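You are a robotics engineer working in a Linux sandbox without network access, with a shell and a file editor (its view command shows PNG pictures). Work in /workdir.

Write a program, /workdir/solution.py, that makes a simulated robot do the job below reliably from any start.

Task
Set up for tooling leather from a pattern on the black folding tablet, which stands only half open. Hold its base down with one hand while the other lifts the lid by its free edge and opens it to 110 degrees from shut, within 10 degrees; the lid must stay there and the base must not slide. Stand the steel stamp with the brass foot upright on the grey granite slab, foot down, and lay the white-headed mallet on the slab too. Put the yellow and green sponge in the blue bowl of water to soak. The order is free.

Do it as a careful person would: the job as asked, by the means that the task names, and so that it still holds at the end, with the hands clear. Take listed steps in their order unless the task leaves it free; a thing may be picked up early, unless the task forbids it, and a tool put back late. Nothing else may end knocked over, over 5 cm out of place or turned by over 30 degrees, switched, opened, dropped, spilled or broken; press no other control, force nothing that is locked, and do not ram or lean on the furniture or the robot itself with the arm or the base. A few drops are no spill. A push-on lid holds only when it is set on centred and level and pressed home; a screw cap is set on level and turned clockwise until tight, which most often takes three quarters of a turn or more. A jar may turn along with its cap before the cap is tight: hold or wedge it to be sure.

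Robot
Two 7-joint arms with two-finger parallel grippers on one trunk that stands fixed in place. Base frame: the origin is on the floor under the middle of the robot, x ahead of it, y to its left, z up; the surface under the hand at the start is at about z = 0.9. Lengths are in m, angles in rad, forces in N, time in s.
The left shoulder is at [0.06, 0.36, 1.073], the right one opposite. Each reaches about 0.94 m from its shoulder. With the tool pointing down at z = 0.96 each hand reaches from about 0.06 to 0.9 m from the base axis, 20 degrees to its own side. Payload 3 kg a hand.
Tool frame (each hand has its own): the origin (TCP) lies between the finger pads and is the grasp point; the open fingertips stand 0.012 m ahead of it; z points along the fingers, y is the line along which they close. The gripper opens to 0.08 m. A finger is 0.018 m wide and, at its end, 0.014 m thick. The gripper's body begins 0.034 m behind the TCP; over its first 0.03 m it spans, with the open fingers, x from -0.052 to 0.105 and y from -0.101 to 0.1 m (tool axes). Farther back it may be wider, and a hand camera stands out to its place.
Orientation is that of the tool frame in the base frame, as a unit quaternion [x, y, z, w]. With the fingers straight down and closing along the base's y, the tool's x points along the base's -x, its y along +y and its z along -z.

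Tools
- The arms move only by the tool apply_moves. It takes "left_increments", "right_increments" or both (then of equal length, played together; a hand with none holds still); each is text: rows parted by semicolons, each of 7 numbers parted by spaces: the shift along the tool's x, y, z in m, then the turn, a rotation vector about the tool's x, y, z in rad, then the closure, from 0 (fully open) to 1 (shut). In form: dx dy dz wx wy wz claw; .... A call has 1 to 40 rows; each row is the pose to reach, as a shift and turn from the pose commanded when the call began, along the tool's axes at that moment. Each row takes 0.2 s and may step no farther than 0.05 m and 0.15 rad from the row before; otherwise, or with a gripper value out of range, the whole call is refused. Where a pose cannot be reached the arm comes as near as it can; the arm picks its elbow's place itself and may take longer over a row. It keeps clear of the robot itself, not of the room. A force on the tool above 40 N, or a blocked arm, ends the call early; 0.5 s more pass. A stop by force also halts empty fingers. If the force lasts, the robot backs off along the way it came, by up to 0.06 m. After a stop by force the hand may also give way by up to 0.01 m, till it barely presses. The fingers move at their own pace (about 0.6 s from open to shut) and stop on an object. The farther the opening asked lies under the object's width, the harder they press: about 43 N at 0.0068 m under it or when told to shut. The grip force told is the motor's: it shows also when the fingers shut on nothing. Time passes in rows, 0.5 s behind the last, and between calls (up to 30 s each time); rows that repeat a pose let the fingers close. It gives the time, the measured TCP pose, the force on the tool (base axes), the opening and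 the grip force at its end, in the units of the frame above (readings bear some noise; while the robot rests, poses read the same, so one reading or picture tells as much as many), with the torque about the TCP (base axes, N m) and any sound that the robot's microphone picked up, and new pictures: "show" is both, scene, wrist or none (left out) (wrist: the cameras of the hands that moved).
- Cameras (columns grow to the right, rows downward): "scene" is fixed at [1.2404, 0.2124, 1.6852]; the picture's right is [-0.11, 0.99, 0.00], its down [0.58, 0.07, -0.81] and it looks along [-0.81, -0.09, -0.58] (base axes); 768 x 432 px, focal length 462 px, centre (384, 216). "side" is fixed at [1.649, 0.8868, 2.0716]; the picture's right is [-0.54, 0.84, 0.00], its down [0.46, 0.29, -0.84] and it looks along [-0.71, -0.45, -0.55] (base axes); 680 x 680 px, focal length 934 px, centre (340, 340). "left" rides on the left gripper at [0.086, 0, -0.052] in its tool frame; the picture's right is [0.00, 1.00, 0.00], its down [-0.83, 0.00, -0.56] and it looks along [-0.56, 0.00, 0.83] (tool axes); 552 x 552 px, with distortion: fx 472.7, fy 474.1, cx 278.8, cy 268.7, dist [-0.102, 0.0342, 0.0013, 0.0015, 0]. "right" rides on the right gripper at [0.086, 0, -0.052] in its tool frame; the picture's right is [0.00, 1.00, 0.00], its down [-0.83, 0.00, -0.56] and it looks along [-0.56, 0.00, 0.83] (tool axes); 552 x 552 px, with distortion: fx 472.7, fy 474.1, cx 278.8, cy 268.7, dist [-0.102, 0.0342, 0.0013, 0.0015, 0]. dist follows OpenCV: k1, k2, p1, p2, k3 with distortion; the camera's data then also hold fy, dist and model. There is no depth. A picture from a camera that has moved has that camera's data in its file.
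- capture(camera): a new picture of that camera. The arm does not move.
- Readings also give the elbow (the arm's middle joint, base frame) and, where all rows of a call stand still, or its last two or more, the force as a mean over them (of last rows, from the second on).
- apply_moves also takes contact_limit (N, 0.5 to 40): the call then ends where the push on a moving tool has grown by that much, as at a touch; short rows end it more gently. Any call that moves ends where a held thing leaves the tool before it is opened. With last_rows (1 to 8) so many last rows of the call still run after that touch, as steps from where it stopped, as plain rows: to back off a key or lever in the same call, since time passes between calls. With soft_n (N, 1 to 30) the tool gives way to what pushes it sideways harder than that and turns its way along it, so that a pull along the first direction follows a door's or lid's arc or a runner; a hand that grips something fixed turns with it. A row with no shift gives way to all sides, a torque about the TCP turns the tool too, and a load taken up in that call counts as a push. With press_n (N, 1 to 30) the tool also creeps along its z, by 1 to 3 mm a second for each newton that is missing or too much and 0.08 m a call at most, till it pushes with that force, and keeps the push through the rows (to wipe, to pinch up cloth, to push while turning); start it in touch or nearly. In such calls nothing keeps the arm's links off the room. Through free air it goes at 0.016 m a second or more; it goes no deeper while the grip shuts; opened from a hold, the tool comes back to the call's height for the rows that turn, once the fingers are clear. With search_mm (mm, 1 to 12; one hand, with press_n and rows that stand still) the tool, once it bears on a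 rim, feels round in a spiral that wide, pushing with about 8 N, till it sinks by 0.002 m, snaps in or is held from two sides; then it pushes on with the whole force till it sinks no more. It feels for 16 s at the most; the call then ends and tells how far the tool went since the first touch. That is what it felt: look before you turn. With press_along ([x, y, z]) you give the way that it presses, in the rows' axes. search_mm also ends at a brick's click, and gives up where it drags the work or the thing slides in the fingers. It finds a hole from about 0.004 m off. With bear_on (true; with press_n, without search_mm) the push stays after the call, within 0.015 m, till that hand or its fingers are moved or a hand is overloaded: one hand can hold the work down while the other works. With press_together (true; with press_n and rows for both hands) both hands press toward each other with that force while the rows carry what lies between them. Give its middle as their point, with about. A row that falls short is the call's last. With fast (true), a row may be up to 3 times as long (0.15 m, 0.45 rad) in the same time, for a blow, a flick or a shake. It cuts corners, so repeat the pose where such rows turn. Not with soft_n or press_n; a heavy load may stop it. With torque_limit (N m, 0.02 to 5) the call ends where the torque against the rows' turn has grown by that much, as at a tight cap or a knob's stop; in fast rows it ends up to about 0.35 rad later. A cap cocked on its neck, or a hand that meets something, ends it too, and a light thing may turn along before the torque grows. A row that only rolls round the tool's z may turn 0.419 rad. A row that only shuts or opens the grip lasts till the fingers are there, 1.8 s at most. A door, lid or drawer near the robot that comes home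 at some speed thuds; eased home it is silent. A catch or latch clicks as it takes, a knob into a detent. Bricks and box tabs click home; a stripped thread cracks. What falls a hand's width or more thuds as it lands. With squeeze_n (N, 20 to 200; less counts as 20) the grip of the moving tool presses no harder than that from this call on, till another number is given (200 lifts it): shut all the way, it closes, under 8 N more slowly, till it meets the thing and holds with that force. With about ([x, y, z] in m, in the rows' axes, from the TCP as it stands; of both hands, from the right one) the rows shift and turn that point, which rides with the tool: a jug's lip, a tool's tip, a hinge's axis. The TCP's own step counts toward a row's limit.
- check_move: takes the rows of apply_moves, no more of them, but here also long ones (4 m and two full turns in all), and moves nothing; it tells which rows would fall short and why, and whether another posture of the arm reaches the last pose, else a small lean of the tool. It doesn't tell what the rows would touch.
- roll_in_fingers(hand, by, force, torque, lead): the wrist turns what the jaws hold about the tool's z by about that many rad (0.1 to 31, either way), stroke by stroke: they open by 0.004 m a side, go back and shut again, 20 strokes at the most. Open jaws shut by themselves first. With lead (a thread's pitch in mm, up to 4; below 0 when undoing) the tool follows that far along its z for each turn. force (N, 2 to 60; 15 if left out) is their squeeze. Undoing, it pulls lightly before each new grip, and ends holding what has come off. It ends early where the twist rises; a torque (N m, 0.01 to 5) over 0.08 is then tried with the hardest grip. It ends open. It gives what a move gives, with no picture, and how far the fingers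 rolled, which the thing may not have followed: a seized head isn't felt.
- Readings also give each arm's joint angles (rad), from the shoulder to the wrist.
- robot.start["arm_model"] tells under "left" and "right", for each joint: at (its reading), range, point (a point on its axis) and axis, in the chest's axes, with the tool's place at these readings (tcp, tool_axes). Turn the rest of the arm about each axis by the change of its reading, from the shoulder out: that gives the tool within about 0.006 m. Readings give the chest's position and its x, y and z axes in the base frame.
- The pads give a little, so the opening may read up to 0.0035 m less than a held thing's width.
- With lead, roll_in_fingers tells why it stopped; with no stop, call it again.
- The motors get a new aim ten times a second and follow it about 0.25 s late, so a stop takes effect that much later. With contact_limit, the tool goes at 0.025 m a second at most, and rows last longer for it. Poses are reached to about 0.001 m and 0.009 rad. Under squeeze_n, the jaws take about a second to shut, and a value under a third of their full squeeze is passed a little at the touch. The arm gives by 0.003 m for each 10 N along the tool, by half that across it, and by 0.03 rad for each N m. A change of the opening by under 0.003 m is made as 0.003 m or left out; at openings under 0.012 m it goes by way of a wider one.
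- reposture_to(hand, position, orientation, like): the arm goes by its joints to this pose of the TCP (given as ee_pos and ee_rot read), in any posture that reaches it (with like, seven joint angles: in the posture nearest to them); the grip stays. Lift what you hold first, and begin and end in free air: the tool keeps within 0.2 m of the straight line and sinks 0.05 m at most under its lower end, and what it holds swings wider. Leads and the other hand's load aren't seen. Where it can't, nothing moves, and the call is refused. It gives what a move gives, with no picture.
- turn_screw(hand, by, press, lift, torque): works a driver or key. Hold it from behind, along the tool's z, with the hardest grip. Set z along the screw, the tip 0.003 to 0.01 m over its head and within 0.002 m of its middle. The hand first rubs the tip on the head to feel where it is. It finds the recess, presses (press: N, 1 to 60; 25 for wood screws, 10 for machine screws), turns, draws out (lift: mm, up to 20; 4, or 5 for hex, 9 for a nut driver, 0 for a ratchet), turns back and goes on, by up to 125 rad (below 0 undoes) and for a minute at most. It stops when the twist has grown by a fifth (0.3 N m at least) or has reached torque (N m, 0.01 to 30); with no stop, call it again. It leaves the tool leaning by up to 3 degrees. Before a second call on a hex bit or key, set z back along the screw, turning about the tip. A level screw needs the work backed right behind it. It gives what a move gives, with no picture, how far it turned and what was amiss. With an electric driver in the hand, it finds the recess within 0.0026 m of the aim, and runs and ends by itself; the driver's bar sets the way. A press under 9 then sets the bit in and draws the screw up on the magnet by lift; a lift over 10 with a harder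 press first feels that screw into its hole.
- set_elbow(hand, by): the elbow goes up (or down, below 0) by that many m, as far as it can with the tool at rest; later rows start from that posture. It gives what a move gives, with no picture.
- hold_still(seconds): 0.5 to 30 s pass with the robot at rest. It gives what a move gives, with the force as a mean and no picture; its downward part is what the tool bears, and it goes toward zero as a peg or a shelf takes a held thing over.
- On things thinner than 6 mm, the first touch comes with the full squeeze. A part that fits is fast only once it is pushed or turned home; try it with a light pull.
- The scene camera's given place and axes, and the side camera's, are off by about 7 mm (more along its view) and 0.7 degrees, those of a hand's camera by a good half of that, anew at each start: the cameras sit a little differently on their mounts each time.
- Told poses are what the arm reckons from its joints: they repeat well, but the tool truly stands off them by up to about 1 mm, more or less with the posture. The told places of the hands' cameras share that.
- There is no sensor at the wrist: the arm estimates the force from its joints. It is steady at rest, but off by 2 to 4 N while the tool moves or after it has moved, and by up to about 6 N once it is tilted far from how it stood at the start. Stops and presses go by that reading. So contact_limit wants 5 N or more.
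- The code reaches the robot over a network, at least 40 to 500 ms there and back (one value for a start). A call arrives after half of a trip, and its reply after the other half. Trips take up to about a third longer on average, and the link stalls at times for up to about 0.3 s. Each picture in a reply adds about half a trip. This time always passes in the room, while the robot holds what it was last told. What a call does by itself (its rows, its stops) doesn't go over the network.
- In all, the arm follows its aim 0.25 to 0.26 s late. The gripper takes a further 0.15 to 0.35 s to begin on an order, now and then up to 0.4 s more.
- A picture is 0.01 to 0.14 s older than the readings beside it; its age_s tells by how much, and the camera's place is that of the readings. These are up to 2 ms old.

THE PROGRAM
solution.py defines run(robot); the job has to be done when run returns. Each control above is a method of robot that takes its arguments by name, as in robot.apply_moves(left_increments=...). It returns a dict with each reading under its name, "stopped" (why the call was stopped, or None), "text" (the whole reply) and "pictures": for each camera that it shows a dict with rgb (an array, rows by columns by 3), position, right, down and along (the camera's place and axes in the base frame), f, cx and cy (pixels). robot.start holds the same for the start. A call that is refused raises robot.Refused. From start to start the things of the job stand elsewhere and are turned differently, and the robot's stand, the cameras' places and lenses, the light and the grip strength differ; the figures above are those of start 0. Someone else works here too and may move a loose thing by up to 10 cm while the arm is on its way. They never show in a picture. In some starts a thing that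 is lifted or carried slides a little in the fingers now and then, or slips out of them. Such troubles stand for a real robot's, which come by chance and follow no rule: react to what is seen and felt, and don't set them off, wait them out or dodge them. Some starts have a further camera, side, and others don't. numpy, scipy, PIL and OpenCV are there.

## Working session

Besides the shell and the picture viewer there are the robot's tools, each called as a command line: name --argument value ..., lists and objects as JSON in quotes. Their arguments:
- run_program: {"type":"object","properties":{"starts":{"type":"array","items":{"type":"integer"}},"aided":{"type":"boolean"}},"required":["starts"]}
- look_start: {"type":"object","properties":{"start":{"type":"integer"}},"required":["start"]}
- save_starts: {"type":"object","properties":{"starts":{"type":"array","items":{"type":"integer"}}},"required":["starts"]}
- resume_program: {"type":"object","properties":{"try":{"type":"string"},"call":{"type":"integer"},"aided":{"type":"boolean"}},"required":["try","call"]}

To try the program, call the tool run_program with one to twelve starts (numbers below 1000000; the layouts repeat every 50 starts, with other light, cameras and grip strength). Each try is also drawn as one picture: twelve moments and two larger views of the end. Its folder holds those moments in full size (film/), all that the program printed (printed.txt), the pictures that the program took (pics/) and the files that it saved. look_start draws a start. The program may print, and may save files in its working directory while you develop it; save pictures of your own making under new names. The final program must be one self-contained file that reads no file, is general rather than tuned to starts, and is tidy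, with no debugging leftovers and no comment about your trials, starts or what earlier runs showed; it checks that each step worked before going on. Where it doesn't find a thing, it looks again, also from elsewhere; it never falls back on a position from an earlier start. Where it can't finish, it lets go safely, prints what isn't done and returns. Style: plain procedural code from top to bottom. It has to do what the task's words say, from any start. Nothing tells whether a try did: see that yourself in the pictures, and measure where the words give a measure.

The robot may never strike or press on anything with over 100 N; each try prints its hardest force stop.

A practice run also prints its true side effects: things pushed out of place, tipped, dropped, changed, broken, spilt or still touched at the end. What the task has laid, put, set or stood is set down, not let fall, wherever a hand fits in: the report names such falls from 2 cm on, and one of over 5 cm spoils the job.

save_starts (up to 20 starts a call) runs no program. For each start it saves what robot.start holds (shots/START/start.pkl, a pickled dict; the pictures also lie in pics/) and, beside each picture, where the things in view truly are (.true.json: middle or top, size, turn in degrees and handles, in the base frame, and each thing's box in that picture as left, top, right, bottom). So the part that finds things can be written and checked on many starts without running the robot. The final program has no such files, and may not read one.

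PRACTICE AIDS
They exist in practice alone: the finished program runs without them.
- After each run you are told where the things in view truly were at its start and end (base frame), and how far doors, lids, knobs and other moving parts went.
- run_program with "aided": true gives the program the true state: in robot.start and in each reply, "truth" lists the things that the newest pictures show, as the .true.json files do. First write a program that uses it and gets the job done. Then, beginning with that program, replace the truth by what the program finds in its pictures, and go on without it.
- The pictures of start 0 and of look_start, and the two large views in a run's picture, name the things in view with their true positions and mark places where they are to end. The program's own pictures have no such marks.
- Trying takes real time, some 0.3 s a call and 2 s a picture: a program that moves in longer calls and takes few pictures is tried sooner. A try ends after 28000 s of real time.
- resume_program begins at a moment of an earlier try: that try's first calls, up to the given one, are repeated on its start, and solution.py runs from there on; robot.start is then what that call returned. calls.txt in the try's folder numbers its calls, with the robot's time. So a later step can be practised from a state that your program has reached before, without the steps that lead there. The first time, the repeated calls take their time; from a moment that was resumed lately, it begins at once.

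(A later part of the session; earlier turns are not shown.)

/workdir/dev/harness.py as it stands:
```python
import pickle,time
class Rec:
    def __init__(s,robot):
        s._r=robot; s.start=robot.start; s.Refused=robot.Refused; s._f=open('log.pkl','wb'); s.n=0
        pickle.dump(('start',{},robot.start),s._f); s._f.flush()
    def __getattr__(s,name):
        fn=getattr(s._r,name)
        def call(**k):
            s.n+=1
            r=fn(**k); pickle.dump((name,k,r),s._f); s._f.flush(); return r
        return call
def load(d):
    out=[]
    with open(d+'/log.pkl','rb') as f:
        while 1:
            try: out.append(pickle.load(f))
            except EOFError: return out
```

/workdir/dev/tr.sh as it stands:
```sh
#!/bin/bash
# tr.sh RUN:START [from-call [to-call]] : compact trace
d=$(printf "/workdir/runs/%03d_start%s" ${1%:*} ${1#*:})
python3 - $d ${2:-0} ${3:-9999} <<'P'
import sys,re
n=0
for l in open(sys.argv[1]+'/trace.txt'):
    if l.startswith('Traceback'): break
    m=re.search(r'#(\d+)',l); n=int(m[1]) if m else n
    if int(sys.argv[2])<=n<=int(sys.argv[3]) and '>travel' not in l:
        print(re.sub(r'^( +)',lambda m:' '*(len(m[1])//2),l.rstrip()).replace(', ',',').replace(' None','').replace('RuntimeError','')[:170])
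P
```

run_program --starts '[2,3,5,6,7,8,9,10,14,15]' --aided true

```text
start 2: the program ran to its end; ended at 487 s after 239 calls; force stops 0; side effects: none; picture: runs/008_start2/film.png
truly, at the start (base frame, m): keyboard tablet middle [0.381, -0.13, 0.913], turned 106.0 degrees; tablet lid middle [0.42, -0.119, 1.02], turned to 59.8 degrees (shut 0.0, open 126.0); rosette stamp middle [0.493, 0.177, 0.949], turned -119.0 degrees; granite tooling slab top [0.655, 0.275, 0.94], turned -90.0 degrees; tooling mallet middle [0.645, -0.146, 0.919], turned -98.0 degrees; casing sponge middle [0.428, -0.402, 0.916]; casing bowl middle [0.412, 0.54, 0.929], turned -135.0 degrees; next key middle [0.418, -0.155, 0.913], slid to -0.0 (shut 0.0, open 0.002); play key middle [0.414, -0.139, 0.913], slid to -0.0 (shut 0.0, open 0.002); granite tooling slab middle [0.655, 0.275, 0.92], turned -90.0 degrees; mute key middle [0.423, -0.172, 0.913], slid to -0.0 (shut 0.0, open 0.002); back key middle [0.409, -0.122, 0.913], slid to -0.0 (shut 0.0, open 0.002); quiet key middle [0.428, -0.189, 0.913], slid to -0.0 (shut 0.0, open 0.002); nine key middle [0.402, -0.158, 0.913], slid to -0.0 (shut 0.0, open 0.002); zero key middle [0.407, -0.174, 0.913], slid to -0.0 (shut 0.0, open 0.002); eight key middle [0.397, -0.141, 0.913], slid to -0.0 (shut 0.0, open 0.002)
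truly, at the end (base frame, m): keyboard tablet middle [0.381, -0.13, 0.913], turned 106.0 degrees; tablet lid middle [0.514, -0.091, 1.029], turned to 110.4 degrees (shut 0.0, open 126.0); rosette stamp middle [0.653, 0.174, 0.989], turned -86.0 degrees; granite tooling slab top [0.655, 0.275, 0.94], turned -90.0 degrees; tooling mallet middle [0.645, -0.146, 0.919], turned -98.0 degrees; casing sponge middle [0.412, 0.54, 0.941]; casing bowl middle [0.412, 0.54, 0.929], turned -135.0 degrees; crystal stopper middle [0.782, -0.572, 1.107], turned -47.0 degrees
truly, parts that move: tablet lid turns from 0 (shut) to 126 (open) degrees: 59.8 at the start, 59.7 to 110.4 on the way, 110.4 at the end; next key slides from 0 (shut) to 2 (open) mm: -0 at the start, -0 to -0 on the way, -0 at the end; play key slides from 0 (shut) to 2 (open) mm: -0 at the start, -0 to -0 on the way, -0 at the end; mute key slides from 0 (shut) to 2 (open) mm: -0 at the start, -0 to -0 on the way, -0 at the end; back key slides from 0 (shut) to 2 (open) mm: -0 at the start, -0 to -0 on the way, -0 at the end; quiet key slides from 0 (shut) to 2 (open) mm: -0 at the start, -0 to -0 on the way, -0 at the end; nine key slides from 0 (shut) to 2 (open) mm: -0 at the start, -0 to -0 on the way, -0 at the end; zero key slides from 0 (shut) to 2 (open) mm: -0 at the start, -0 to -0 on the way, -0 at the end
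the mallet is no longer where it was
the mallet is no longer where it was
the mallet is no longer where it was
Not done: the mallet is not on the slab

start 3: the program ran to its end; ended at 625 s after 288 calls; force stops 0; side effects: none; picture: runs/008_start3/film.png
truly, at the start (base frame, m): keyboard tablet middle [0.37, -0.109, 0.913], turned -3.0 degrees; tablet lid middle [0.368, -0.15, 1.02], turned to 59.8 degrees (shut 0.0, open 126.0); rosette stamp middle [0.395, 0.046, 0.949], turned -65.0 degrees; granite tooling slab top [0.655, 0.275, 0.94], turned -90.0 degrees; tooling mallet middle [0.59, -0.131, 0.919], turned -91.0 degrees; casing sponge middle [0.404, -0.588, 0.916]; casing bowl middle [0.336, 0.531, 0.929], turned 146.0 degrees; two key middle [0.457, -0.126, 0.913], slid to -0.0 (shut 0.0, open 0.002); three key middle [0.44, -0.125, 0.913], slid to -0.0 (shut 0.0, open 0.002); four key middle [0.423, -0.124, 0.913], slid to -0.0 (shut 0.0, open 0.002); tab key middle [0.474, -0.109, 0.913], slid to -0.0 (shut 0.0, open 0.002); five key middle [0.406, -0.124, 0.913], slid to -0.0 (shut 0.0, open 0.002); q key middle [0.455, -0.108, 0.913], slid to -0.0 (shut 0.0, open 0.002); w key middle [0.437, -0.107, 0.913], slid to -0.0 (shut 0.0, open 0.002); six key middle [0.388, -0.123, 0.913], slid to -0.0 (shut 0.0, open 0.002); e key middle [0.42, -0.106, 0.913], slid to -0.0 (shut 0.0, open 0.002)
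truly, at the end (base frame, m): keyboard tablet middle [0.37, -0.11, 0.913], turned -3.0 degrees; tablet lid middle [0.362, -0.248, 1.029], turned to 110.0 degrees (shut 0.0, open 126.0); rosette stamp middle [0.588, 0.375, 0.989], turned -68.0 degrees; granite tooling slab top [0.655, 0.275, 0.94], turned -90.0 degrees; tooling mallet middle [0.59, -0.131, 0.919], turned -91.0 degrees; casing sponge middle [0.336, 0.531, 0.942]; casing bowl middle [0.336, 0.531, 0.929], turned 146.0 degrees; crystal stopper middle [0.782, -0.572, 1.107], turned -47.0 degrees
truly, parts that move: tablet lid turns from 0 (shut) to 126 (open) degrees: 59.8 at the start, 59.7 to 110 on the way, 110 at the end; two key slides from 0 (shut) to 2 (open) mm: -0 at the start, -0 to -0 on the way, -0 at the end; three key slides from 0 (shut) to 2 (open) mm: -0 at the start, -0 to -0 on the way, -0 at the end; four key slides from 0 (shut) to 2 (open) mm: -0 at the start, -0 to -0 on the way, -0 at the end; tab key slides from 0 (shut) to 2 (open) mm: -0 at the start, -0 to -0 on the way, -0 at the end; five key slides from 0 (shut) to 2 (open) mm: -0 at the start, -0 to -0 on the way, -0 at the end; q key slides from 0 (shut) to 2 (open) mm: -0 at the start, -0 to -0 on the way, -0 at the end; w key slides from 0 (shut) to 2 (open) mm: -0 at the start, -0 to -0 on the way, -0 at the end
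the mallet is no longer where it was
the mallet is no longer where it was
the mallet is no longer where it was
the mallet is no longer where it was
the mallet is no longer where it was
the mallet is no longer where it was
Not done: the mallet is not on the slab

start 5: the program ran to its end; ended at 763 s after 373 calls; force stops 0; side effects: sponge on the floor; sponge was dropped, not set down; casing sponge was let fall 9 cm into its place; picture: runs/008_start5/film.png
truly, at the start (base frame, m): keyboard tablet middle [0.35, -0.1, 0.913], turned -90.0 degrees; tablet lid middle [0.309, -0.1, 1.02], turned to 59.8 degrees (shut 0.0, open 126.0); rosette stamp middle [0.474, 0.077, 0.949], turned -76.0 degrees; granite tooling slab top [0.605, 0.275, 0.94], turned -90.0 degrees; tooling mallet middle [0.57, -0.141, 0.919], turned -73.0 degrees; casing sponge middle [0.307, -0.347, 0.916]; casing bowl middle [0.361, 0.141, 0.929], turned 96.0 degrees; granite tooling slab middle [0.605, 0.275, 0.92], turned -90.0 degrees; lid middle [0.925, 0.195, 1.139], turned -80.0 degrees; glass cleaner trigger middle [0.874, 0.305, 1.08], turned to -0.0 degrees (shut 0.0, open 20.0); felt buffing block middle [0.575, 0.065, 0.916], turned -15.0 degrees; alt key middle [0.41, -0.171, 0.913], slid to -0.0 (shut 0.0, open 0.002); control key middle [0.41, -0.188, 0.913], slid to -0.0 (shut 0.0, open 0.002); function key middle [0.41, -0.205, 0.913], slid to -0.0 (shut 0.0, open 0.002); command key middle [0.41, -0.152, 0.913], slid to -0.0 (shut 0.0, open 0.002); z key middle [0.392, -0.171, 0.913], slid to -0.0 (shut 0.0, open 0.002)
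truly, at the end (base frame, m): keyboard tablet middle [0.35, -0.101, 0.913], turned -89.0 degrees; tablet lid middle [0.211, -0.102, 1.028], turned to 110.7 degrees (shut 0.0, open 126.0); rosette stamp middle [0.668, 0.273, 0.989], turned -83.0 degrees; granite tooling slab top [0.605, 0.275, 0.94], turned -90.0 degrees; tooling mallet middle [0.545, 0.277, 0.959], turned -80.0 degrees; casing sponge middle [0.207, 0.204, 0.016]; casing bowl middle [0.361, 0.141, 0.929], turned 96.0 degrees; crystal stopper middle [0.732, -0.572, 1.107], turned -47.0 degrees
truly, parts that move: tablet lid turns from 0 (shut) to 126 (open) degrees: 59.8 at the start, 59.7 to 110.7 on the way, 110.7 at the end; glass cleaner trigger turns from 0 (shut) to 20 (open) degrees: -0 at the start, -0 to -0 on the way, -0 at the end; alt key slides from 0 (shut) to 2 (open) mm: -0 at the start, -0 to -0 on the way, -0 at the end; control key slides from 0 (shut) to 2 (open) mm: -0 at the start, -0 to -0 on the way, -0 at the end; function key slides from 0 (shut) to 2 (open) mm: -0 at the start, -0 to -0 on the way, -0 at the end; command key slides from 0 (shut) to 2 (open) mm: -0 at the start, -0 to -0 on the way, -0 at the end; z key slides from 0 (shut) to 2 (open) mm: -0 at the start, -0 to -0 on the way, -0 at the end; space key slides from 0 (shut) to 2 (open) mm: -0 at the start, -0 to -0 on the way, -0 at the end
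the sponge is no longer where it was
the sponge is no longer where it was
the sponge is no longer where it was
the sponge is not to be seen
the sponge is not to be seen
the sponge is not to be seen
Not done: the sponge is not in the bowl

start 6: the program ran to its end; ended at 599 s after 283 calls; force stops 0; side effects: none; picture: runs/008_start6/film.png
truly, at the start (base frame, m): keyboard tablet middle [0.379, -0.041, 0.913], turned -106.0 degrees; tablet lid middle [0.339, -0.03, 1.02], turned to 59.8 degrees (shut 0.0, open 126.0); rosette stamp middle [0.316, 0.267, 0.949], turned -52.0 degrees; granite tooling slab top [0.655, 0.275, 0.94], turned -90.0 degrees; tooling mallet middle [0.652, -0.192, 0.919], turned -94.0 degrees; casing sponge middle [0.396, -0.588, 0.916]; casing bowl middle [0.344, 0.526, 0.929], turned -130.0 degrees; granite tooling slab middle [0.655, 0.275, 0.92], turned -90.0 degrees; alt key middle [0.418, -0.125, 0.913], slid to -0.0 (shut 0.0, open 0.002); command key middle [0.423, -0.107, 0.913], slid to -0.0 (shut 0.0, open 0.002); control key middle [0.413, -0.142, 0.913], slid to -0.0 (shut 0.0, open 0.002); function key middle [0.409, -0.158, 0.913], slid to -0.0 (shut 0.0, open 0.002); space key middle [0.437, -0.056, 0.913], slid to -0.0 (shut 0.0, open 0.002); z key middle [0.4, -0.12, 0.913], slid to -0.0 (shut 0.0, open 0.002); x key middle [0.405, -0.104, 0.913], slid to -0.0 (shut 0.0, open 0.002); shift key middle [0.393, -0.145, 0.913], slid to -0.0 (shut 0.0, open 0.002)
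truly, at the end (base frame, m): keyboard tablet middle [0.378, -0.041, 0.913], turned -105.0 degrees; tablet lid middle [0.244, -0.005, 1.028], turned to 110.9 degrees (shut 0.0, open 126.0); rosette stamp middle [0.316, 0.267, 0.949], turned -52.0 degrees; granite tooling slab top [0.655, 0.275, 0.94], turned -90.0 degrees; tooling mallet middle [0.596, 0.276, 0.959], turned -80.0 degrees; casing sponge middle [0.344, 0.526, 0.941]; casing bowl middle [0.344, 0.526, 0.929], turned -130.0 degrees; crystal stopper middle [0.782, -0.572, 1.107], turned -47.0 degrees
truly, parts that move: tablet lid turns from 0 (shut) to 126 (open) degrees: 59.8 at the start, 59.7 to 110.9 on the way, 110.9 at the end; alt key slides from 0 (shut) to 2 (open) mm: -0 at the start, -0 to -0 on the way, -0 at the end; command key slides from 0 (shut) to 2 (open) mm: -0 at the start, -0 to -0 on the way, -0 at the end; control key slides from 0 (shut) to 2 (open) mm: -0 at the start, -0 to -0 on the way, -0 at the end; function key slides from 0 (shut) to 2 (open) mm: -0 at the start, -0 to -0 on the way, -0 at the end; space key slides from 0 (shut) to 2 (open) mm: -0 at the start, -0 to -0 on the way, -0 at the end; z key slides from 0 (shut) to 2 (open) mm: -0 at the start, -0 to -0 on the way, -0 at the end; x key slides from 0 (shut) to 2 (open) mm: -0 at the start, -0 to -0 on the way, -0 at the end
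the stamp is no longer where it was
the stamp is no longer where it was
the stamp is no longer where it was
the stamp is no longer where it was
the stamp is no longer where it was
the stamp is no longer where it was
Not done: the stamp does not stand on the slab

start 7: the program ran to its end; ended at 799 s after 326 calls; force stops 0; side effects: none; picture: runs/008_start7/film.png
truly, at the start (base frame, m): keyboard tablet middle [0.35, -0.1, 0.913], turned -90.0 degrees; tablet lid middle [0.309, -0.1, 1.02], turned to 59.8 degrees (shut 0.0, open 126.0); rosette stamp middle [0.277, 0.173, 0.949], turned 117.0 degrees; granite tooling slab top [0.605, 0.275, 0.94], turned -90.0 degrees; tooling mallet middle [0.614, -0.171, 0.919], turned -110.0 degrees; casing sponge middle [0.349, -0.311, 0.916]; casing bowl middle [0.407, 0.434, 0.929], turned -169.0 degrees; granite tooling slab middle [0.605, 0.275, 0.92], turned -90.0 degrees; glass cleaner trigger middle [0.874, 0.305, 1.08], turned to -0.0 degrees (shut 0.0, open 20.0); felt buffing block middle [0.575, 0.065, 0.916], turned -15.0 degrees; lid middle [0.925, 0.195, 1.139], turned -80.0 degrees
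truly, at the end (base frame, m): keyboard tablet middle [0.35, -0.101, 0.913], turned -90.0 degrees; tablet lid middle [0.211, -0.102, 1.029], turned to 110.5 degrees (shut 0.0, open 126.0); rosette stamp middle [0.277, 0.173, 0.949], turned 117.0 degrees; granite tooling slab top [0.605, 0.275, 0.94], turned -90.0 degrees; tooling mallet middle [0.563, 0.278, 0.959], turned -90.0 degrees; casing sponge middle [0.407, 0.434, 0.941]; casing bowl middle [0.407, 0.434, 0.929], turned -169.0 degrees; crystal stopper middle [0.732, -0.572, 1.107], turned -47.0 degrees
truly, parts that move: tablet lid turns from 0 (shut) to 126 (open) degrees: 59.8 at the start, 59.7 to 110.5 on the way, 110.5 at the end; glass cleaner trigger turns from 0 (shut) to 20 (open) degrees: -0 at the start, -0 to -0 on the way, -0 at the end; space key slides from 0 (shut) to 2 (open) mm: -0 at the start, -0 to -0 on the way, -0 at the end; command key slides from 0 (shut) to 2 (open) mm: -0 at the start, -0 to -0 on the way, -0 at the end; alt key slides from 0 (shut) to 2 (open) mm: -0 at the start, -0 to -0 on the way, -0 at the end; control key slides from 0 (shut) to 2 (open) mm: -0 at the start, -0 to -0 on the way, -0 at the end; option key slides from 0 (shut) to 2 (open) mm: -0 at the start, -0 to -0 on the way, -0 at the end; v key slides from 0 (shut) to 2 (open) mm: -0 at the start, -0 to -0 on the way, -0 at the end
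the stamp is no longer where it was
the stamp is no longer where it was
the stamp is no longer where it was
the sponge is no longer where it was
the sponge is no longer where it was
the sponge is no longer where it was
the stamp is no longer where it was
the stamp is no longer where it was
the stamp is no longer where it was
Not done: the stamp does not stand on the slab

start 8: the program ran to its end; ended at 720 s after 383 calls; force stops 0; side effects: stamp rose tipped; stamp rose was dropped, not set down; rosette stamp was let fall 35 cm into its place; picture: runs/008_start8/film.png
truly, at the start (base frame, m): keyboard tablet middle [0.35, -0.1, 0.913], turned -90.0 degrees; tablet lid middle [0.309, -0.1, 1.02], turned to 59.8 degrees (shut 0.0, open 126.0); rosette stamp middle [0.323, 0.193, 0.949], turned 48.0 degrees; granite tooling slab top [0.605, 0.275, 0.94], turned -90.0 degrees; tooling mallet middle [0.632, -0.179, 0.919], turned 67.0 degrees; casing sponge middle [0.438, -0.609, 0.916]; casing bowl middle [0.348, 0.488, 0.929], turned -99.0 degrees; control key middle [0.41, -0.188, 0.913], slid to -0.0 (shut 0.0, open 0.002); function key middle [0.41, -0.205, 0.913], slid to -0.0 (shut 0.0, open 0.002); alt key middle [0.41, -0.171, 0.913], slid to -0.0 (shut 0.0, open 0.002); command key middle [0.41, -0.152, 0.913], slid to -0.0 (shut 0.0, open 0.002); shift key middle [0.392, -0.197, 0.913], slid to -0.0 (shut 0.0, open 0.002); z key middle [0.392, -0.171, 0.913], slid to -0.0 (shut 0.0, open 0.002); x key middle [0.392, -0.154, 0.913], slid to -0.0 (shut 0.0, open 0.002); c key middle [0.392, -0.136, 0.913], slid to -0.0 (shut 0.0, open 0.002); space key middle [0.41, -0.099, 0.913], slid to -0.0 (shut 0.0, open 0.002)
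truly, at the end (base frame, m): keyboard tablet middle [0.35, -0.101, 0.913], turned -89.0 degrees; tablet lid middle [0.212, -0.103, 1.029], turned to 110.2 degrees (shut 0.0, open 126.0); rosette stamp middle [0.375, -0.427, 0.913], turned -7.0 degrees; granite tooling slab top [0.605, 0.275, 0.94], turned -90.0 degrees; tooling mallet middle [0.663, 0.27, 0.959], turned 101.0 degrees; casing sponge middle [0.348, 0.488, 0.942]; casing bowl middle [0.348, 0.488, 0.929], turned -99.0 degrees; crystal stopper middle [0.732, -0.572, 1.107], turned -47.0 degrees
truly, parts that move: tablet lid turns from 0 (shut) to 126 (open) degrees: 59.8 at the start, 59.7 to 110.2 on the way, 110.2 at the end; control key slides from 0 (shut) to 2 (open) mm: -0 at the start, -0 to -0 on the way, -0 at the end; function key slides from 0 (shut) to 2 (open) mm: -0 at the start, -0 to -0 on the way, -0 at the end; alt key slides from 0 (shut) to 2 (open) mm: -0 at the start, -0 to -0 on the way, -0 at the end; command key slides from 0 (shut) to 2 (open) mm: -0 at the start, -0 to -0 on the way, -0 at the end; shift key slides from 0 (shut) to 2 (open) mm: -0 at the start, -0 to -0 on the way, -0 at the end; z key slides from 0 (shut) to 2 (open) mm: -0 at the start, -0 to -0 on the way, -0 at the end; x key slides from 0 (shut) to 2 (open) mm: -0 at the start, -0 to -0 on the way, -0 at the end
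the mallet is no longer where it was
the stamp is no longer where it was
the stamp is no longer where it was
the stamp is no longer where it was
the stamp is no longer where it was
the stamp is no longer where it was
the stamp is no longer where it was
Not done: the stamp does not stand on the slab

start 9: the program ran to its end; ended at 686 s after 299 calls; force stops 0; side effects: none; picture: runs/008_start9/film.png
truly, at the start (base frame, m): keyboard tablet middle [0.386, -0.132, 0.913], turned -92.0 degrees; tablet lid middle [0.345, -0.131, 1.02], turned to 59.8 degrees (shut 0.0, open 126.0); rosette stamp middle [0.344, 0.105, 0.949], turned 71.0 degrees; granite tooling slab top [0.655, 0.275, 0.94], turned -90.0 degrees; tooling mallet middle [0.669, -0.295, 0.919], turned -1.0 degrees; casing sponge middle [0.378, -0.549, 0.916]; casing bowl middle [0.413, 0.483, 0.929], turned 100.0 degrees; granite tooling slab middle [0.655, 0.275, 0.92], turned -90.0 degrees; felt buffing block middle [0.625, 0.065, 0.916], turned -15.0 degrees; crystal stopper middle [0.782, -0.572, 1.107], turned -47.0 degrees; glass cleaner trigger middle [0.924, 0.305, 1.08], turned to -0.0 degrees (shut 0.0, open 20.0); function key middle [0.443, -0.239, 0.913], slid to -0.0 (shut 0.0, open 0.002); control key middle [0.443, -0.222, 0.913], slid to -0.0 (shut 0.0, open 0.002); alt key middle [0.444, -0.205, 0.913], slid to -0.0 (shut 0.0, open 0.002)
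truly, at the end (base frame, m): keyboard tablet middle [0.387, -0.132, 0.913], turned -92.0 degrees; tablet lid middle [0.249, -0.128, 1.029], turned to 110.5 degrees (shut 0.0, open 126.0); rosette stamp middle [0.344, 0.105, 0.949], turned 71.0 degrees; granite tooling slab top [0.655, 0.275, 0.94], turned -90.0 degrees; tooling mallet middle [0.711, 0.281, 0.959], turned -99.0 degrees; casing sponge middle [0.413, 0.483, 0.941]; casing bowl middle [0.413, 0.483, 0.929], turned 100.0 degrees; crystal stopper middle [0.782, -0.572, 1.107], turned -47.0 degrees
truly, parts that move: tablet lid turns from 0 (shut) to 126 (open) degrees: 59.8 at the start, 59.7 to 110.5 on the way, 110.5 at the end; glass cleaner trigger turns from 0 (shut) to 20 (open) degrees: -0 at the start, -0 to -0 on the way, -0 at the end; function key slides from 0 (shut) to 2 (open) mm: -0 at the start, -0 to -0 on the way, -0 at the end; control key slides from 0 (shut) to 2 (open) mm: -0 at the start, -0 to -0 on the way, -0 at the end; alt key slides from 0 (shut) to 2 (open) mm: -0 at the start, -0 to -0 on the way, -0 at the end; space key slides from 0 (shut) to 2 (open) mm: -0 at the start, -0 to -0 on the way, -0 at the end; option key slides from 0 (shut) to 2 (open) mm: -0 at the start, -0 to -0 on the way, -0 at the end; backward arrow key slides from 0 (shut) to 2 (open) mm: -0 at the start, -0 to -0 on the way, -0 at the end
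the stamp is no longer where it was
the stamp is no longer where it was
the stamp is no longer where it was
the stamp is no longer where it was
the stamp is no longer where it was
the stamp is no longer where it was
Not done: the stamp does not stand on the slab

start 10: the program ran to its end; ended at 454 s after 194 calls; force stops 0; side effects: none; picture: runs/008_start10/film.png
truly, at the start (base frame, m): keyboard tablet middle [0.385, -0.134, 0.913], turned -87.0 degrees; tablet lid middle [0.344, -0.136, 1.02], turned to 59.8 degrees (shut 0.0, open 126.0); rosette stamp middle [0.51, 0.17, 0.949], turned 21.0 degrees; granite tooling slab top [0.655, 0.225, 0.94], turned -90.0 degrees; tooling mallet middle [0.666, -0.25, 0.919], turned 0.0 degrees; casing sponge middle [0.38, -0.576, 0.916]; casing bowl middle [0.383, 0.118, 0.929], turned -164.0 degrees; forward arrow key middle [0.439, -0.026, 0.913], slid to -0.0 (shut 0.0, open 0.002); slash key middle [0.421, -0.029, 0.913], slid to -0.0 (shut 0.0, open 0.002); granite tooling slab middle [0.655, 0.225, 0.92], turned -90.0 degrees; enter key middle [0.403, -0.034, 0.913], slid to -0.0 (shut 0.0, open 0.002); close bracket key middle [0.384, -0.029, 0.913], slid to -0.0 (shut 0.0, open 0.002); down arrow key middle [0.44, -0.043, 0.913], slid to -0.0 (shut 0.0, open 0.002); up arrow key middle [0.422, -0.048, 0.913], slid to -0.0 (shut 0.0, open 0.002); delete key middle [0.366, -0.032, 0.913], slid to -0.0 (shut 0.0, open 0.002); felt buffing block middle [0.625, 0.015, 0.916], turned -15.0 degrees
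truly, at the end (base frame, m): keyboard tablet middle [0.386, -0.134, 0.913], turned -87.0 degrees; tablet lid middle [0.248, -0.143, 1.029], turned to 110.4 degrees (shut 0.0, open 126.0); rosette stamp middle [0.589, 0.173, 0.989], turned 25.0 degrees; granite tooling slab top [0.655, 0.225, 0.94], turned -90.0 degrees; tooling mallet middle [0.714, 0.221, 0.959], turned 100.0 degrees; casing sponge middle [0.382, 0.118, 0.942]; casing bowl middle [0.383, 0.119, 0.929], turned -163.0 degrees
truly, parts that move: tablet lid turns from 0 (shut) to 126 (open) degrees: 59.8 at the start, 59.6 to 110.4 on the way, 110.4 at the end; forward arrow key slides from 0 (shut) to 2 (open) mm: -0 at the start, -0 to -0 on the way, -0 at the end; slash key slides from 0 (shut) to 2 (open) mm: -0 at the start, -0 to -0 on the way, -0 at the end; enter key slides from 0 (shut) to 2 (open) mm: -0 at the start, -0 to -0 on the way, -0 at the end; close bracket key slides from 0 (shut) to 2 (open) mm: -0 at the start, -0 to -0 on the way, -0 at the end; down arrow key slides from 0 (shut) to 2 (open) mm: -0 at the start, -0 to -0 on the way, -0 at the end; up arrow key slides from 0 (shut) to 2 (open) mm: -0 at the start, -0 to -0 on the way, -0 at the end; delete key slides from 0 (shut) to 2 (open) mm: -0 at the start, -0 to -0 on the way, -0 at the end
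there is no clear way for the mallet

start 14: the program did not end by itself; ended at 61 s after 31 calls; force stops 0; side effects: none; picture: runs/008_start14/film.png
truly, at the start (base frame, m): keyboard tablet middle [0.4, -0.1, 0.913], turned -90.0 degrees; tablet lid middle [0.359, -0.1, 1.02], turned to 59.8 degrees (shut 0.0, open 126.0); rosette stamp middle [0.354, 0.223, 0.949], turned 52.0 degrees; granite tooling slab top [0.655, 0.275, 0.94], turned -90.0 degrees; tooling mallet middle [0.666, -0.2, 0.919], turned 0.0 degrees; casing sponge middle [0.407, -0.615, 0.916]; casing bowl middle [0.381, 0.382, 0.929], turned -102.0 degrees; caps key middle [0.424, -0.201, 0.913], slid to -0.0 (shut 0.0, open 0.002); tab key middle [0.406, -0.203, 0.913], slid to -0.0 (shut 0.0, open 0.002); shift key middle [0.442, -0.197, 0.913], slid to -0.0 (shut 0.0, open 0.002); function key middle [0.46, -0.205, 0.913], slid to -0.0 (shut 0.0, open 0.002); one key middle [0.387, -0.205, 0.913], slid to -0.0 (shut 0.0, open 0.002)
truly, at the end (base frame, m): keyboard tablet middle [0.4, -0.1, 0.913], turned -90.0 degrees; tablet lid middle [0.359, -0.1, 1.02], turned to 59.8 degrees (shut 0.0, open 126.0); rosette stamp middle [0.354, 0.223, 0.949], turned 52.0 degrees; granite tooling slab top [0.655, 0.275, 0.94], turned -90.0 degrees; tooling mallet middle [0.666, -0.2, 0.919], turned 0.0 degrees; casing sponge middle [0.407, -0.615, 0.916]; casing bowl middle [0.381, 0.382, 0.929], turned -102.0 degrees; crystal stopper middle [0.782, -0.572, 1.107], turned -47.0 degrees; leather coaster middle [0.681, -0.467, 0.911], turned -90.0 degrees; crystal decanter middle [0.782, -0.572, 1.002], turned -47.0 degrees; cut glass tumbler middle [0.678, -0.674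, 0.958], turned -69.0 degrees; function key middle [0.46, -0.205, 0.913], slid to -0.0 (shut 0.0, open 0.002); control key middle [0.46, -0.188, 0.913], slid to -0.0 (shut 0.0, open 0.002); leather bar mat middle [0.785, -0.571, 0.908], turned -90.0 degrees; shift key middle [0.442, -0.197, 0.913], slid to -0.0 (shut 0.0, open 0.002)
truly, parts that move: tablet lid turns from 0 (shut) to 126 (open) degrees: 59.8 at the start, 59.8 to 59.8 on the way, 59.8 at the end; caps key slides from 0 (shut) to 2 (open) mm: -0 at the start, -0 to -0 on the way, -0 at the end; tab key slides from 0 (shut) to 2 (open) mm: -0 at the start, -0 to -0 on the way, -0 at the end; shift key slides from 0 (shut) to 2 (open) mm: -0 at the start, -0 to -0 on the way, -0 at the end; function key slides from 0 (shut) to 2 (open) mm: -0 at the start, -0 to -0 on the way, -0 at the end; one key slides from 0 (shut) to 2 (open) mm: -0 at the start, -0 to -0 on the way, -0 at the end; space key slides from 0 (shut) to 2 (open) mm: -0 at the start, -0 to -0 on the way, -0 at the end; command key slides from 0 (shut) to 2 (open) mm: -0 at the start, -0 to -0 on the way, -0 at the end

start 15: the program ran to its end; ended at 1057 s after 557 calls; force stops 0; side effects: sponge was dropped, not set down; casing sponge was let fall 23 cm into its place; picture: runs/008_start15/film.png
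truly, at the start (base frame, m): keyboard tablet middle [0.5, -0.174, 0.913], turned 33.0 degrees; tablet lid middle [0.522, -0.208, 1.02], turned to 59.8 degrees (shut 0.0, open 126.0); rosette stamp middle [0.382, 0.345, 0.949], turned 171.0 degrees; granite tooling slab top [0.755, 0.275, 0.94], turned -90.0 degrees; tooling mallet middle [0.736, -0.189, 0.919], turned 89.0 degrees; casing sponge middle [0.604, -0.475, 0.916]; casing bowl middle [0.494, 0.174, 0.929], turned -49.0 degrees; four key middle [0.552, -0.155, 0.913], slid to -0.0 (shut 0.0, open 0.002); t key middle [0.51, -0.161, 0.913], slid to -0.0 (shut 0.0, open 0.002); three key middle [0.566, -0.146, 0.913], slid to -0.0 (shut 0.0, open 0.002); two key middle [0.581, -0.137, 0.913], slid to -0.0 (shut 0.0, open 0.002); enter key middle [0.404, -0.208, 0.913], slid to -0.0 (shut 0.0, open 0.002); d key middle [0.525, -0.13, 0.913], slid to -0.0 (shut 0.0, open 0.002); q key middle [0.568, -0.123, 0.913], slid to -0.0 (shut 0.0, open 0.002); one key middle [0.595, -0.127, 0.913], slid to -0.0 (shut 0.0, open 0.002); s key middle [0.539, -0.12, 0.913], slid to -0.0 (shut 0.0, open 0.002)
truly, at the end (base frame, m): keyboard tablet middle [0.5, -0.173, 0.913], turned 33.0 degrees; tablet lid middle [0.574, -0.289, 1.029], turned to 110.0 degrees (shut 0.0, open 126.0); rosette stamp middle [0.382, 0.345, 0.949], turned 171.0 degrees; granite tooling slab top [0.755, 0.275, 0.94], turned -90.0 degrees; tooling mallet middle [0.792, 0.271, 0.959], turned 100.0 degrees; casing sponge middle [0.457, -0.125, 0.93]; casing bowl middle [0.494, 0.174, 0.929], turned -49.0 degrees
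truly, parts that move: tablet lid turns from 0 (shut) to 126 (open) degrees: 59.8 at the start, 59.5 to 110 on the way, 110 at the end; four key slides from 0 (shut) to 2 (open) mm: -0 at the start, -0 to -0 on the way, -0 at the end; t key slides from 0 (shut) to 2 (open) mm: -0 at the start, -0 to -0 on the way, -0 at the end; three key slides from 0 (shut) to 2 (open) mm: -0 at the start, -0 to -0 on the way, -0 at the end; two key slides from 0 (shut) to 2 (open) mm: -0 at the start, -0 to -0 on the way, -0 at the end; enter key slides from 0 (shut) to 2 (open) mm: -0 at the start, -0 to -0 on the way, -0 at the end; d key slides from 0 (shut) to 2 (open) mm: -0 at the start, -0 to -0 on the way, -0 at the end; q key slides from 0 (shut) to 2 (open) mm: -0 at the start, -0 to -0 on the way, -0 at the end
the stamp is no longer where it was
the stamp is no longer where it was
the stamp is no longer where it was
the tablet is no longer where it was
the tablet is no longer where it was
the stamp is no longer where it was
the stamp is no longer where it was
the stamp is no longer where it was
the sponge is not to be seen
the sponge is not to be seen
the sponge is not to be seen
the sponge is not to be seen
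the sponge is not to be seen
the sponge is not to be seen
Not done: the stamp does not stand on the slab
Not done: the sponge is not in the bowl
```

```bash
cd /workdir; grep -n "^ *!\(pick\|transfer\|open_lid\)" runs/008_start8/trace.txt | cut -c1-80 | head -3; python3 - <<'EOF'
import sys; sys.path.insert(0,'dev')
from harness import load
for s,nm in ((8,'rosette stamp'),(5,'casing sponge'),(15,'casing sponge')):
    L=load('runs/008_start%d'%s); last=None
    for n,(f,k,r) in enumerate(L):
        tr=r.get('truth')
        if tr:
            for t in (tr['things'] if isinstance(tr,dict) else tr):
                if t['name']==nm and t['centre']!=last: last=t['centre']; print(s,n,last,end='; ')
    print()
EOF
cat runs/008_start14/printed.txt | tail -5; tail -3 runs/008_start14/trace.txt | cut -c1-150; tail -2 runs/008_start14/calls.txt
```

```text
21:  !pick RuntimeError('the mallet is no longer where it was')
22:!transfer RuntimeError('the mallet is no longer where it was')
121:  !pick RuntimeError('the stamp is no longer where it was')
8 0 [0.323, 0.193, 0.949]; 8 91 [0.323, 0.193, 0.95]; 8 94 [0.323, 0.193, 0.974]; 8 97 [0.536, 0.173, 1.019]; 8 100 [0.538, 0.171, 1.011]; 8 101 [0.538, 0.172, 0.99]; 8 102 [0.54, 0.155, 0.991]; 8 103 [0.539, 0.15, 1.049]; 8 106 [0.472, 0.068, 1.218]; 8 107 [0.472, 0.067, 1.218]; 8 109 [0.407, 0.165, 1.217]; 8 112 [0.509, 0.099, 1.217]; 8 113 [0.586, 0.054, 1.217]; 8 116 [0.377, -0.542, 1.265]; 8 117 [0.379, -0.542, 1.267]; 8 118 [0.375, -0.427, 0.913]; 
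5 0 [0.307, -0.347, 0.916]; 5 187 [0.305, -0.347, 0.916]; 5 188 [0.305, -0.347, 0.917]; 5 190 [0.305, -0.347, 0.94]; 5 193 [0.53, -0.14, 0.972]; 5 194 [0.36, 0.14, 1.008]; 5 195 [0.361, 0.14, 1.008]; 5 197 [0.36, 0.141, 0.952]; 5 198 [0.36, 0.141, 0.935]; 5 199 [0.361, 0.141, 0.941]; 5 200 [0.365, 0.14, 0.979]; 5 203 [0.207, 0.204, 0.016]; 
15 0 [0.604, -0.475, 0.916]; 15 97 [0.607, -0.476, 0.917]; 15 100 [0.607, -0.476, 0.94]; 15 101 [0.607, -0.476, 0.941]; 15 102 [0.607, -0.476, 0.94]; 15 103 [0.663, -0.333, 1.12]; 15 104 [0.729, -0.029, 1.119]; 15 105 [0.495, 0.177, 1.12]; 15 106 [0.495, 0.177, 1.121]; 15 108 [0.495, 0.176, 1.054]; 15 109 [0.494, 0.176, 0.954]; 15 110 [0.494, 0.175, 0.937]; 15 111 [0.494, 0.174, 0.941]; 15 112 [0.49, 0.18, 0.972]; 15 113 [0.49, 0.179, 0.972]; 15 114 [0.489, 0.179, 0.973]; 15 115 [0.435, -0.124, 1.16]; 15 116 [0.458, -0.128, 0.93]; 15 182 [0.457, -0.125, 0.93]; 
  <search #30 <stamp 1.00 P[0.3544, 0.2229, 0.9][0.0, 0.0, -3.1]>  
>get_clear #30 t=37.4 
  >travel #30 t=37.4  left [0.38, 0.52, 1.3, -0.0, 0.0, 0.0]
30 37.5 s capture
31 60.6 s apply_moves
```

```bash
cd /workdir; dev/tr.sh 8:8 86 106; echo; dev/tr.sh 8:5 195 201; echo; dev/tr.sh 8:15 107 116 | head -14; cd dev; python show.py 8:8 89 91 97 105 8:5 196 202 8:15 114
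```

```text
  <refine #86 <stamp 0.73 P[0.3218,0.1927,0.9][0.0,0.0,-3.3]>
  <follow #87 r [0.3212,0.1921,1.018] F[0.3,0.7,0.2] w0.06 g0.1
  <refine #89 <stamp 0.66 P[0.3216,0.1927,0.9][0.0,0.0,-2.3]>
  <follow #90 r [0.3215,0.1929,0.978] F[-0.1,1.4,0.0] w0.06 g0.1
  <set_opening #91 0.0146 r [0.3215,0.1929,0.978] F[0.1,1.3,-0.1] w0.0146 g42.1
   <refine #93 <stamp 0.50 P[0.3193,0.1923,0.9031][-0.1,0.9,-2.5]>
  <seen_in_hand #93 [P[0.0022,-0.0005,0.0749][10.8,-178.8,-0.1],0.5000]
 <follow #94 r [0.3217,0.1933,1.0027] F[-0.1,2.3,-2.7] w0.0146 g41.7
 >look_in_hand #94 t=174.4
   <refine #96 <stamp 0.50 P[0.3187,0.1924,0.9287][-0.1,1.3,-2.5]>
  <seen_in_hand #96 [P[0.0031,-0.0007,0.074][10.8,-178.4,-0.1],0.5000]
 >carry #96 t=175.4  [A(96,4,4),A(96,)] 0.0350
  <follow #97 r [0.5373,0.173,1.0518] F[-0.2,-0.5,-0.4] w0.0144 g41.4
 <carry #97 P[0.5371,0.1719,0.94][0.0,0.0,-0.1]  cpu 3.2
 >look_in_hand #97 t=182.4
   <refine #99 <stamp 0.49 P[0.5334,0.1721,0.9717][-0.4,1.6,-0.3]>
  <seen_in_hand #99 [P[0.0046,0.0001,0.0802][10.7,-177.6,-0.2],0.4909]
 >set_down #99 t=183.4  P[0.5371,0.1719,0.94][0.0,0.0,-0.1] False
  <follow #100 r [0.5384,0.1711,1.0437] F[0.5,0.3,-1.1] w0.0146 g41.8
  <feel_down #101 True r [0.5384,0.1715,1.0226] F[-1.3,1.0,-1.7] w0.0146 g41.9
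  >let_go #101 t=188.1  0.0600
   <set_opening #102 0.0600 r [0.5379,0.1715,1.0229] F[-0.6,0.6,0.2] w0.06 g0.0
   <follow #103 r [0.537,0.1714,1.082] F[0.3,-1.5,-3.4] w0.06 g0.1
 <refine #105 <stamp 0.10 P[0.5353,0.1713,0.94][0.0,0.0,0.3]>
 >find_again #105 t=192.9  stamp right
   <follow #106 r [0.4565,0.0828,1.2511] F[0.6,1.3,-0.4] w0.06 g0.0

   <refine #196 <sponge 0.56 P[0.3614,0.1417,1.008][-1.8,1.9,90.8]>
  <seen_in_hand #196 [P[-0.001,0.0006,0.0148][171.9,-0.4,5.3],0.5590]
 <refine #196 <bowl 1.00 P[0.3614,0.1431,0.9][0.0,0.0,-0.5]>
 >set_down #196 t=458.0  P[0.3614,0.1431,0.933][0.0,0.0,90.8] True
  <follow #197 l [0.3621,0.1428,0.967] F[-0.1,-0.9,1.6] w0.049 g3.9
  <feel_down #198 False l [0.362,0.1427,0.9471] F[-0.5,-1.7,1.8] w0.049 g4.1
  >let_go #198 t=463.9  0.0680
   <set_opening #199 0.0679 l [0.3618,0.1427,0.9466] F[-1.5,-1.6,0.7] w0.0679 g0.1
   <follow #200 l [0.3708,0.14,1.0062] F[-1.2,-0.5,-0.8] w0.0679 g0.0

   <refine #107 <sponge 0.62 P[0.4954,0.1763,1.1163][7.0,-2.9,143.8]>
  <seen_in_hand #107 [P[-0.001,0.0001,0.0191][-171.5,1.0,13.7],0.6203]
 <refine #107 <bowl 1.03 P[0.4936,0.1754,0.9][0.0,0.0,-7.1]>
 >set_down #107 t=235.6  P[0.4936,0.1754,0.933][0.0,0.0,143.5] True
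  <follow #109 r [0.4914,0.1745,0.9677] F[0.4,2.1,0.5] w0.0488 g4.3
  <feel_down #110 False r [0.4915,0.1748,0.9489] F[0.4,0.1,2.0] w0.049 g4.3
  >let_go #110 t=244.4  0.0680
   <set_opening #111 0.0676 r [0.4915,0.1749,0.9489] F[0.6,1.6,1.7] w0.0676 g0.0
   <follow #112 r [0.48,0.1728,1.007] F[-0.9,0.6,-0.4] w0.0679 g0.1
 <sponge_soaks #114 True
>get_clear #114 t=249.2
  <follow #116 r [0.3811,-0.5197,1.3013] F[-1.4,1.6,1.0] w0.0679 g0.1
```

View /workdir/dev/m.png

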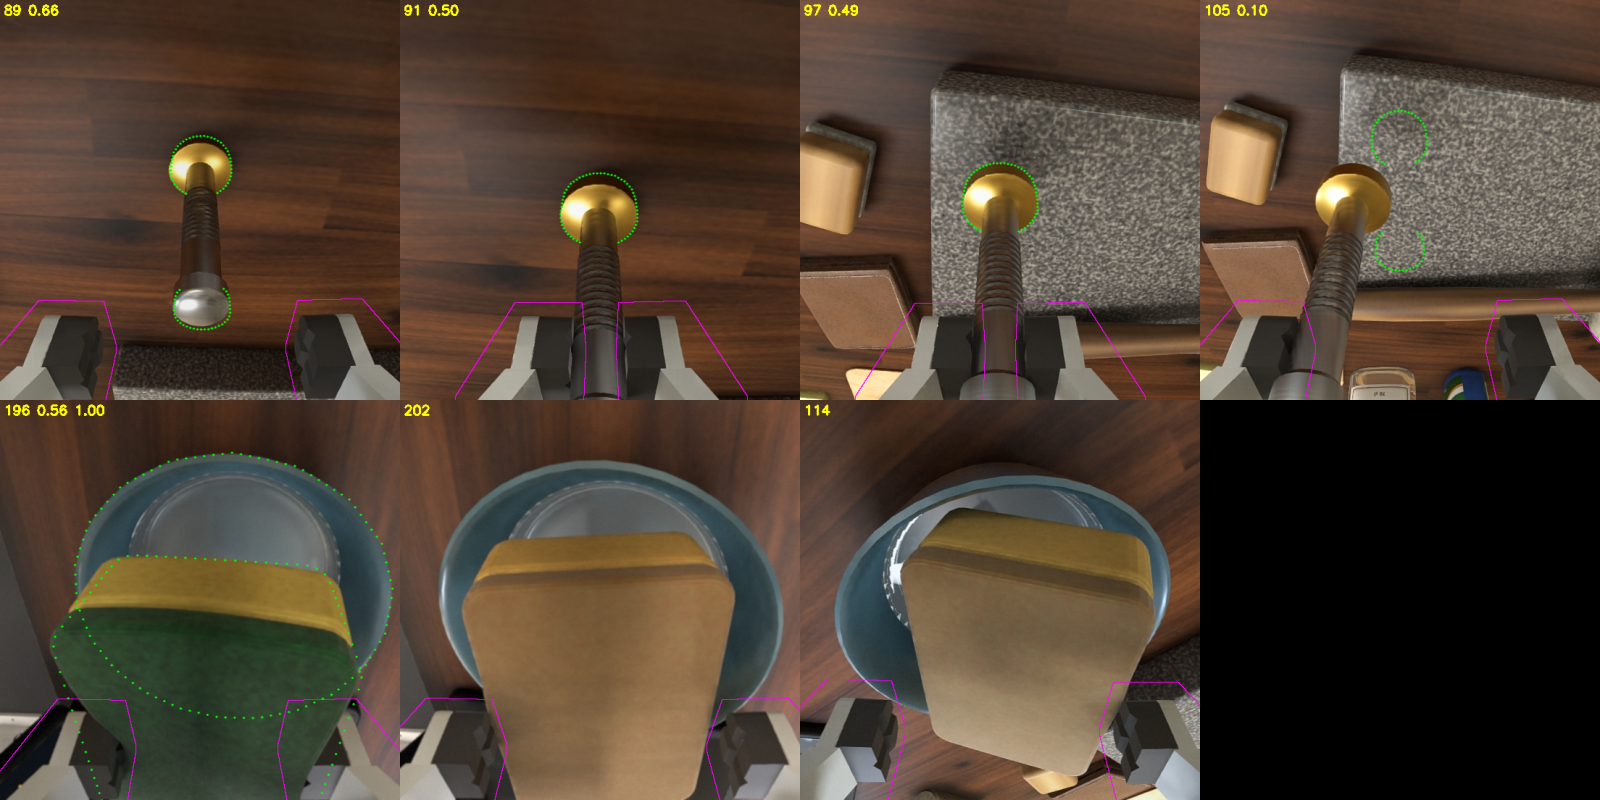

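```bash
cd /workdir
cat > solution.py <<'EOF'
import numpy as np, cv2
def tr(r,name):
    t=r.get('truth') or []
    for x in (t['things'] if isinstance(t,dict) else t):
        if x['name']==name: return x['centre']
def run(robot):
    r=robot.start
    h='right' if r['right_ee_pos'][2]<1.1 else 'left'
    name='rosette stamp' if h=='right' else 'casing sponge'
    def mv(dz,w,n=3,dy=0,dx=0):
        r=robot.apply_moves(**{h+'_increments':';'.join('%f %f %f 0 0 0 %f'%(dx*(i+1)/n,dy*(i+1)/n,dz*(i+1)/n,1-w/0.08) for i in range(n))},show='wrist')
        print(dz,w,r[h+'_ee_pos'],r[h+'_gripper_width'],r[h+'_wrist_force'],tr(r,name))
    if h=='right':
        for w in (0.02,0.03,0.04,0.06,0.08): mv(0,w)
        mv(-0.008,0.08); mv(-0.008,0.08); mv(0.016,0.08)
    else:
        for k in range(6): mv(-0.008,0.068)
        mv(0,0.08); mv(0,0.08)
EOF
```

```text
(no output)
```

resume_program --try "008_start8" --call 101 --aided true

```text
start 8: the program ran to its end; ended at 200 s after 8 calls; force stops 0; side effects: stamp rose is still touched; picture: runs/009_start8/film.png
truly, at the start (base frame, m): keyboard tablet middle [0.35, -0.1, 0.913], turned -90.0 degrees; tablet lid middle [0.309, -0.1, 1.02], turned to 59.8 degrees (shut 0.0, open 126.0); rosette stamp middle [0.323, 0.193, 0.949], turned 48.0 degrees; granite tooling slab top [0.605, 0.275, 0.94], turned -90.0 degrees; tooling mallet middle [0.632, -0.179, 0.919], turned 67.0 degrees; casing sponge middle [0.438, -0.609, 0.916]; casing bowl middle [0.348, 0.488, 0.929], turned -99.0 degrees; control key middle [0.41, -0.188, 0.913], slid to -0.0 (shut 0.0, open 0.002); function key middle [0.41, -0.205, 0.913], slid to -0.0 (shut 0.0, open 0.002); alt key middle [0.41, -0.171,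 0.913], slid to -0.0 (shut 0.0, open 0.002); command key middle [0.41, -0.152, 0.913], slid to -0.0 (shut 0.0, open 0.002); shift key middle [0.392, -0.197, 0.913], slid to -0.0 (shut 0.0, open 0.002); z key middle [0.392, -0.171, 0.913], slid to -0.0 (shut 0.0, open 0.002); x key middle [0.392, -0.154, 0.913], slid to -0.0 (shut 0.0, open 0.002); c key middle [0.392, -0.136, 0.913], slid to -0.0 (shut 0.0, open 0.002); space key middle [0.41, -0.099, 0.913], slid to -0.0 (shut 0.0, open 0.002)
truly, at the end (base frame, m): keyboard tablet middle [0.35, -0.1, 0.913], turned -90.0 degrees; tablet lid middle [0.309, -0.1, 1.02], turned to 59.8 degrees (shut 0.0, open 126.0); rosette stamp middle [0.541, 0.14, 0.99], turned 52.0 degrees; granite tooling slab top [0.605, 0.275, 0.94], turned -90.0 degrees; tooling mallet middle [0.663, 0.27, 0.959], turned 101.0 degrees; casing sponge middle [0.438, -0.609, 0.916]; casing bowl middle [0.348, 0.488, 0.929], turned -99.0 degrees; felt buffing block middle [0.575, 0.065, 0.916], turned -15.0 degrees; granite tooling slab middle [0.605, 0.275, 0.92], turned -90.0 degrees; wallet middle [0.715, 0.065, 0.909], turned 10.0 degrees; forward arrow key middle [0.41, 0.005, 0.913], slid to -0.0 (shut 0.0, open 0.002); slash key middle [0.392, 0.003, 0.913], slid to -0.0 (shut 0.0, open 0.002); down arrow key middle [0.41, -0.013, 0.913], slid to -0.0 (shut 0.0, open 0.002); up arrow key middle [0.392, -0.016, 0.913], slid to -0.0 (shut 0.0, open 0.002); backward arrow key middle [0.41, -0.03, 0.913], slid to -0.0 (shut 0.0, open 0.002); dot key middle [0.392, -0.033, 0.913], slid to -0.0 (shut 0.0, open 0.002)
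truly, parts that move: tablet lid turns from 0 (shut) to 126 (open) degrees: 59.8 at the start, 59.8 to 59.8 on the way, 59.8 at the end; control key slides from 0 (shut) to 2 (open) mm: -0 at the start, -0 to -0 on the way, -0 at the end; function key slides from 0 (shut) to 2 (open) mm: -0 at the start, -0 to -0 on the way, -0 at the end; alt key slides from 0 (shut) to 2 (open) mm: -0 at the start, -0 to -0 on the way, -0 at the end; command key slides from 0 (shut) to 2 (open) mm: -0 at the start, -0 to -0 on the way, -0 at the end; shift key slides from 0 (shut) to 2 (open) mm: -0 at the start, -0 to -0 on the way, -0 at the end; z key slides from 0 (shut) to 2 (open) mm: -0 at the start, -0 to -0 on the way, -0 at the end; x key slides from 0 (shut) to 2 (open) mm: -0 at the start, -0 to -0 on the way, -0 at the end
0 0.02 [0.5383, 0.1717, 1.0229] 0.0196 [-0.3, 0.4, 0.1] [0.538, 0.17, 0.99]
0 0.03 [0.5382, 0.1717, 1.0231] 0.0296 [-0.7, 0.9, 0.7] [0.538, 0.167, 0.991]
0 0.04 [0.5381, 0.1718, 1.0231] 0.0396 [-1.0, 0.9, 0.1] [0.538, 0.165, 0.991]
0 0.06 [0.5381, 0.1719, 1.0229] 0.0596 [-0.8, 0.9, -0.4] [0.539, 0.156, 0.992]
0 0.08 [0.5381, 0.1719, 1.0228] 0.08 [-0.8, 1.1, 0.4] [0.541, 0.147, 0.992]
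-0.008 0.08 [0.5378, 0.1716, 1.0294] 0.08 [-1.2, 0.8, -2.4] [0.541, 0.14, 0.997]
-0.008 0.08 [0.538, 0.1717, 1.0379] 0.08 [-1.9, 1.1, -3.9] [0.541, 0.14, 1.005]
0.016 0.08 [0.5378, 0.1716, 1.0226] 0.08 [-1.5, 0.9, -0.1] [0.541, 0.14, 0.99]
```

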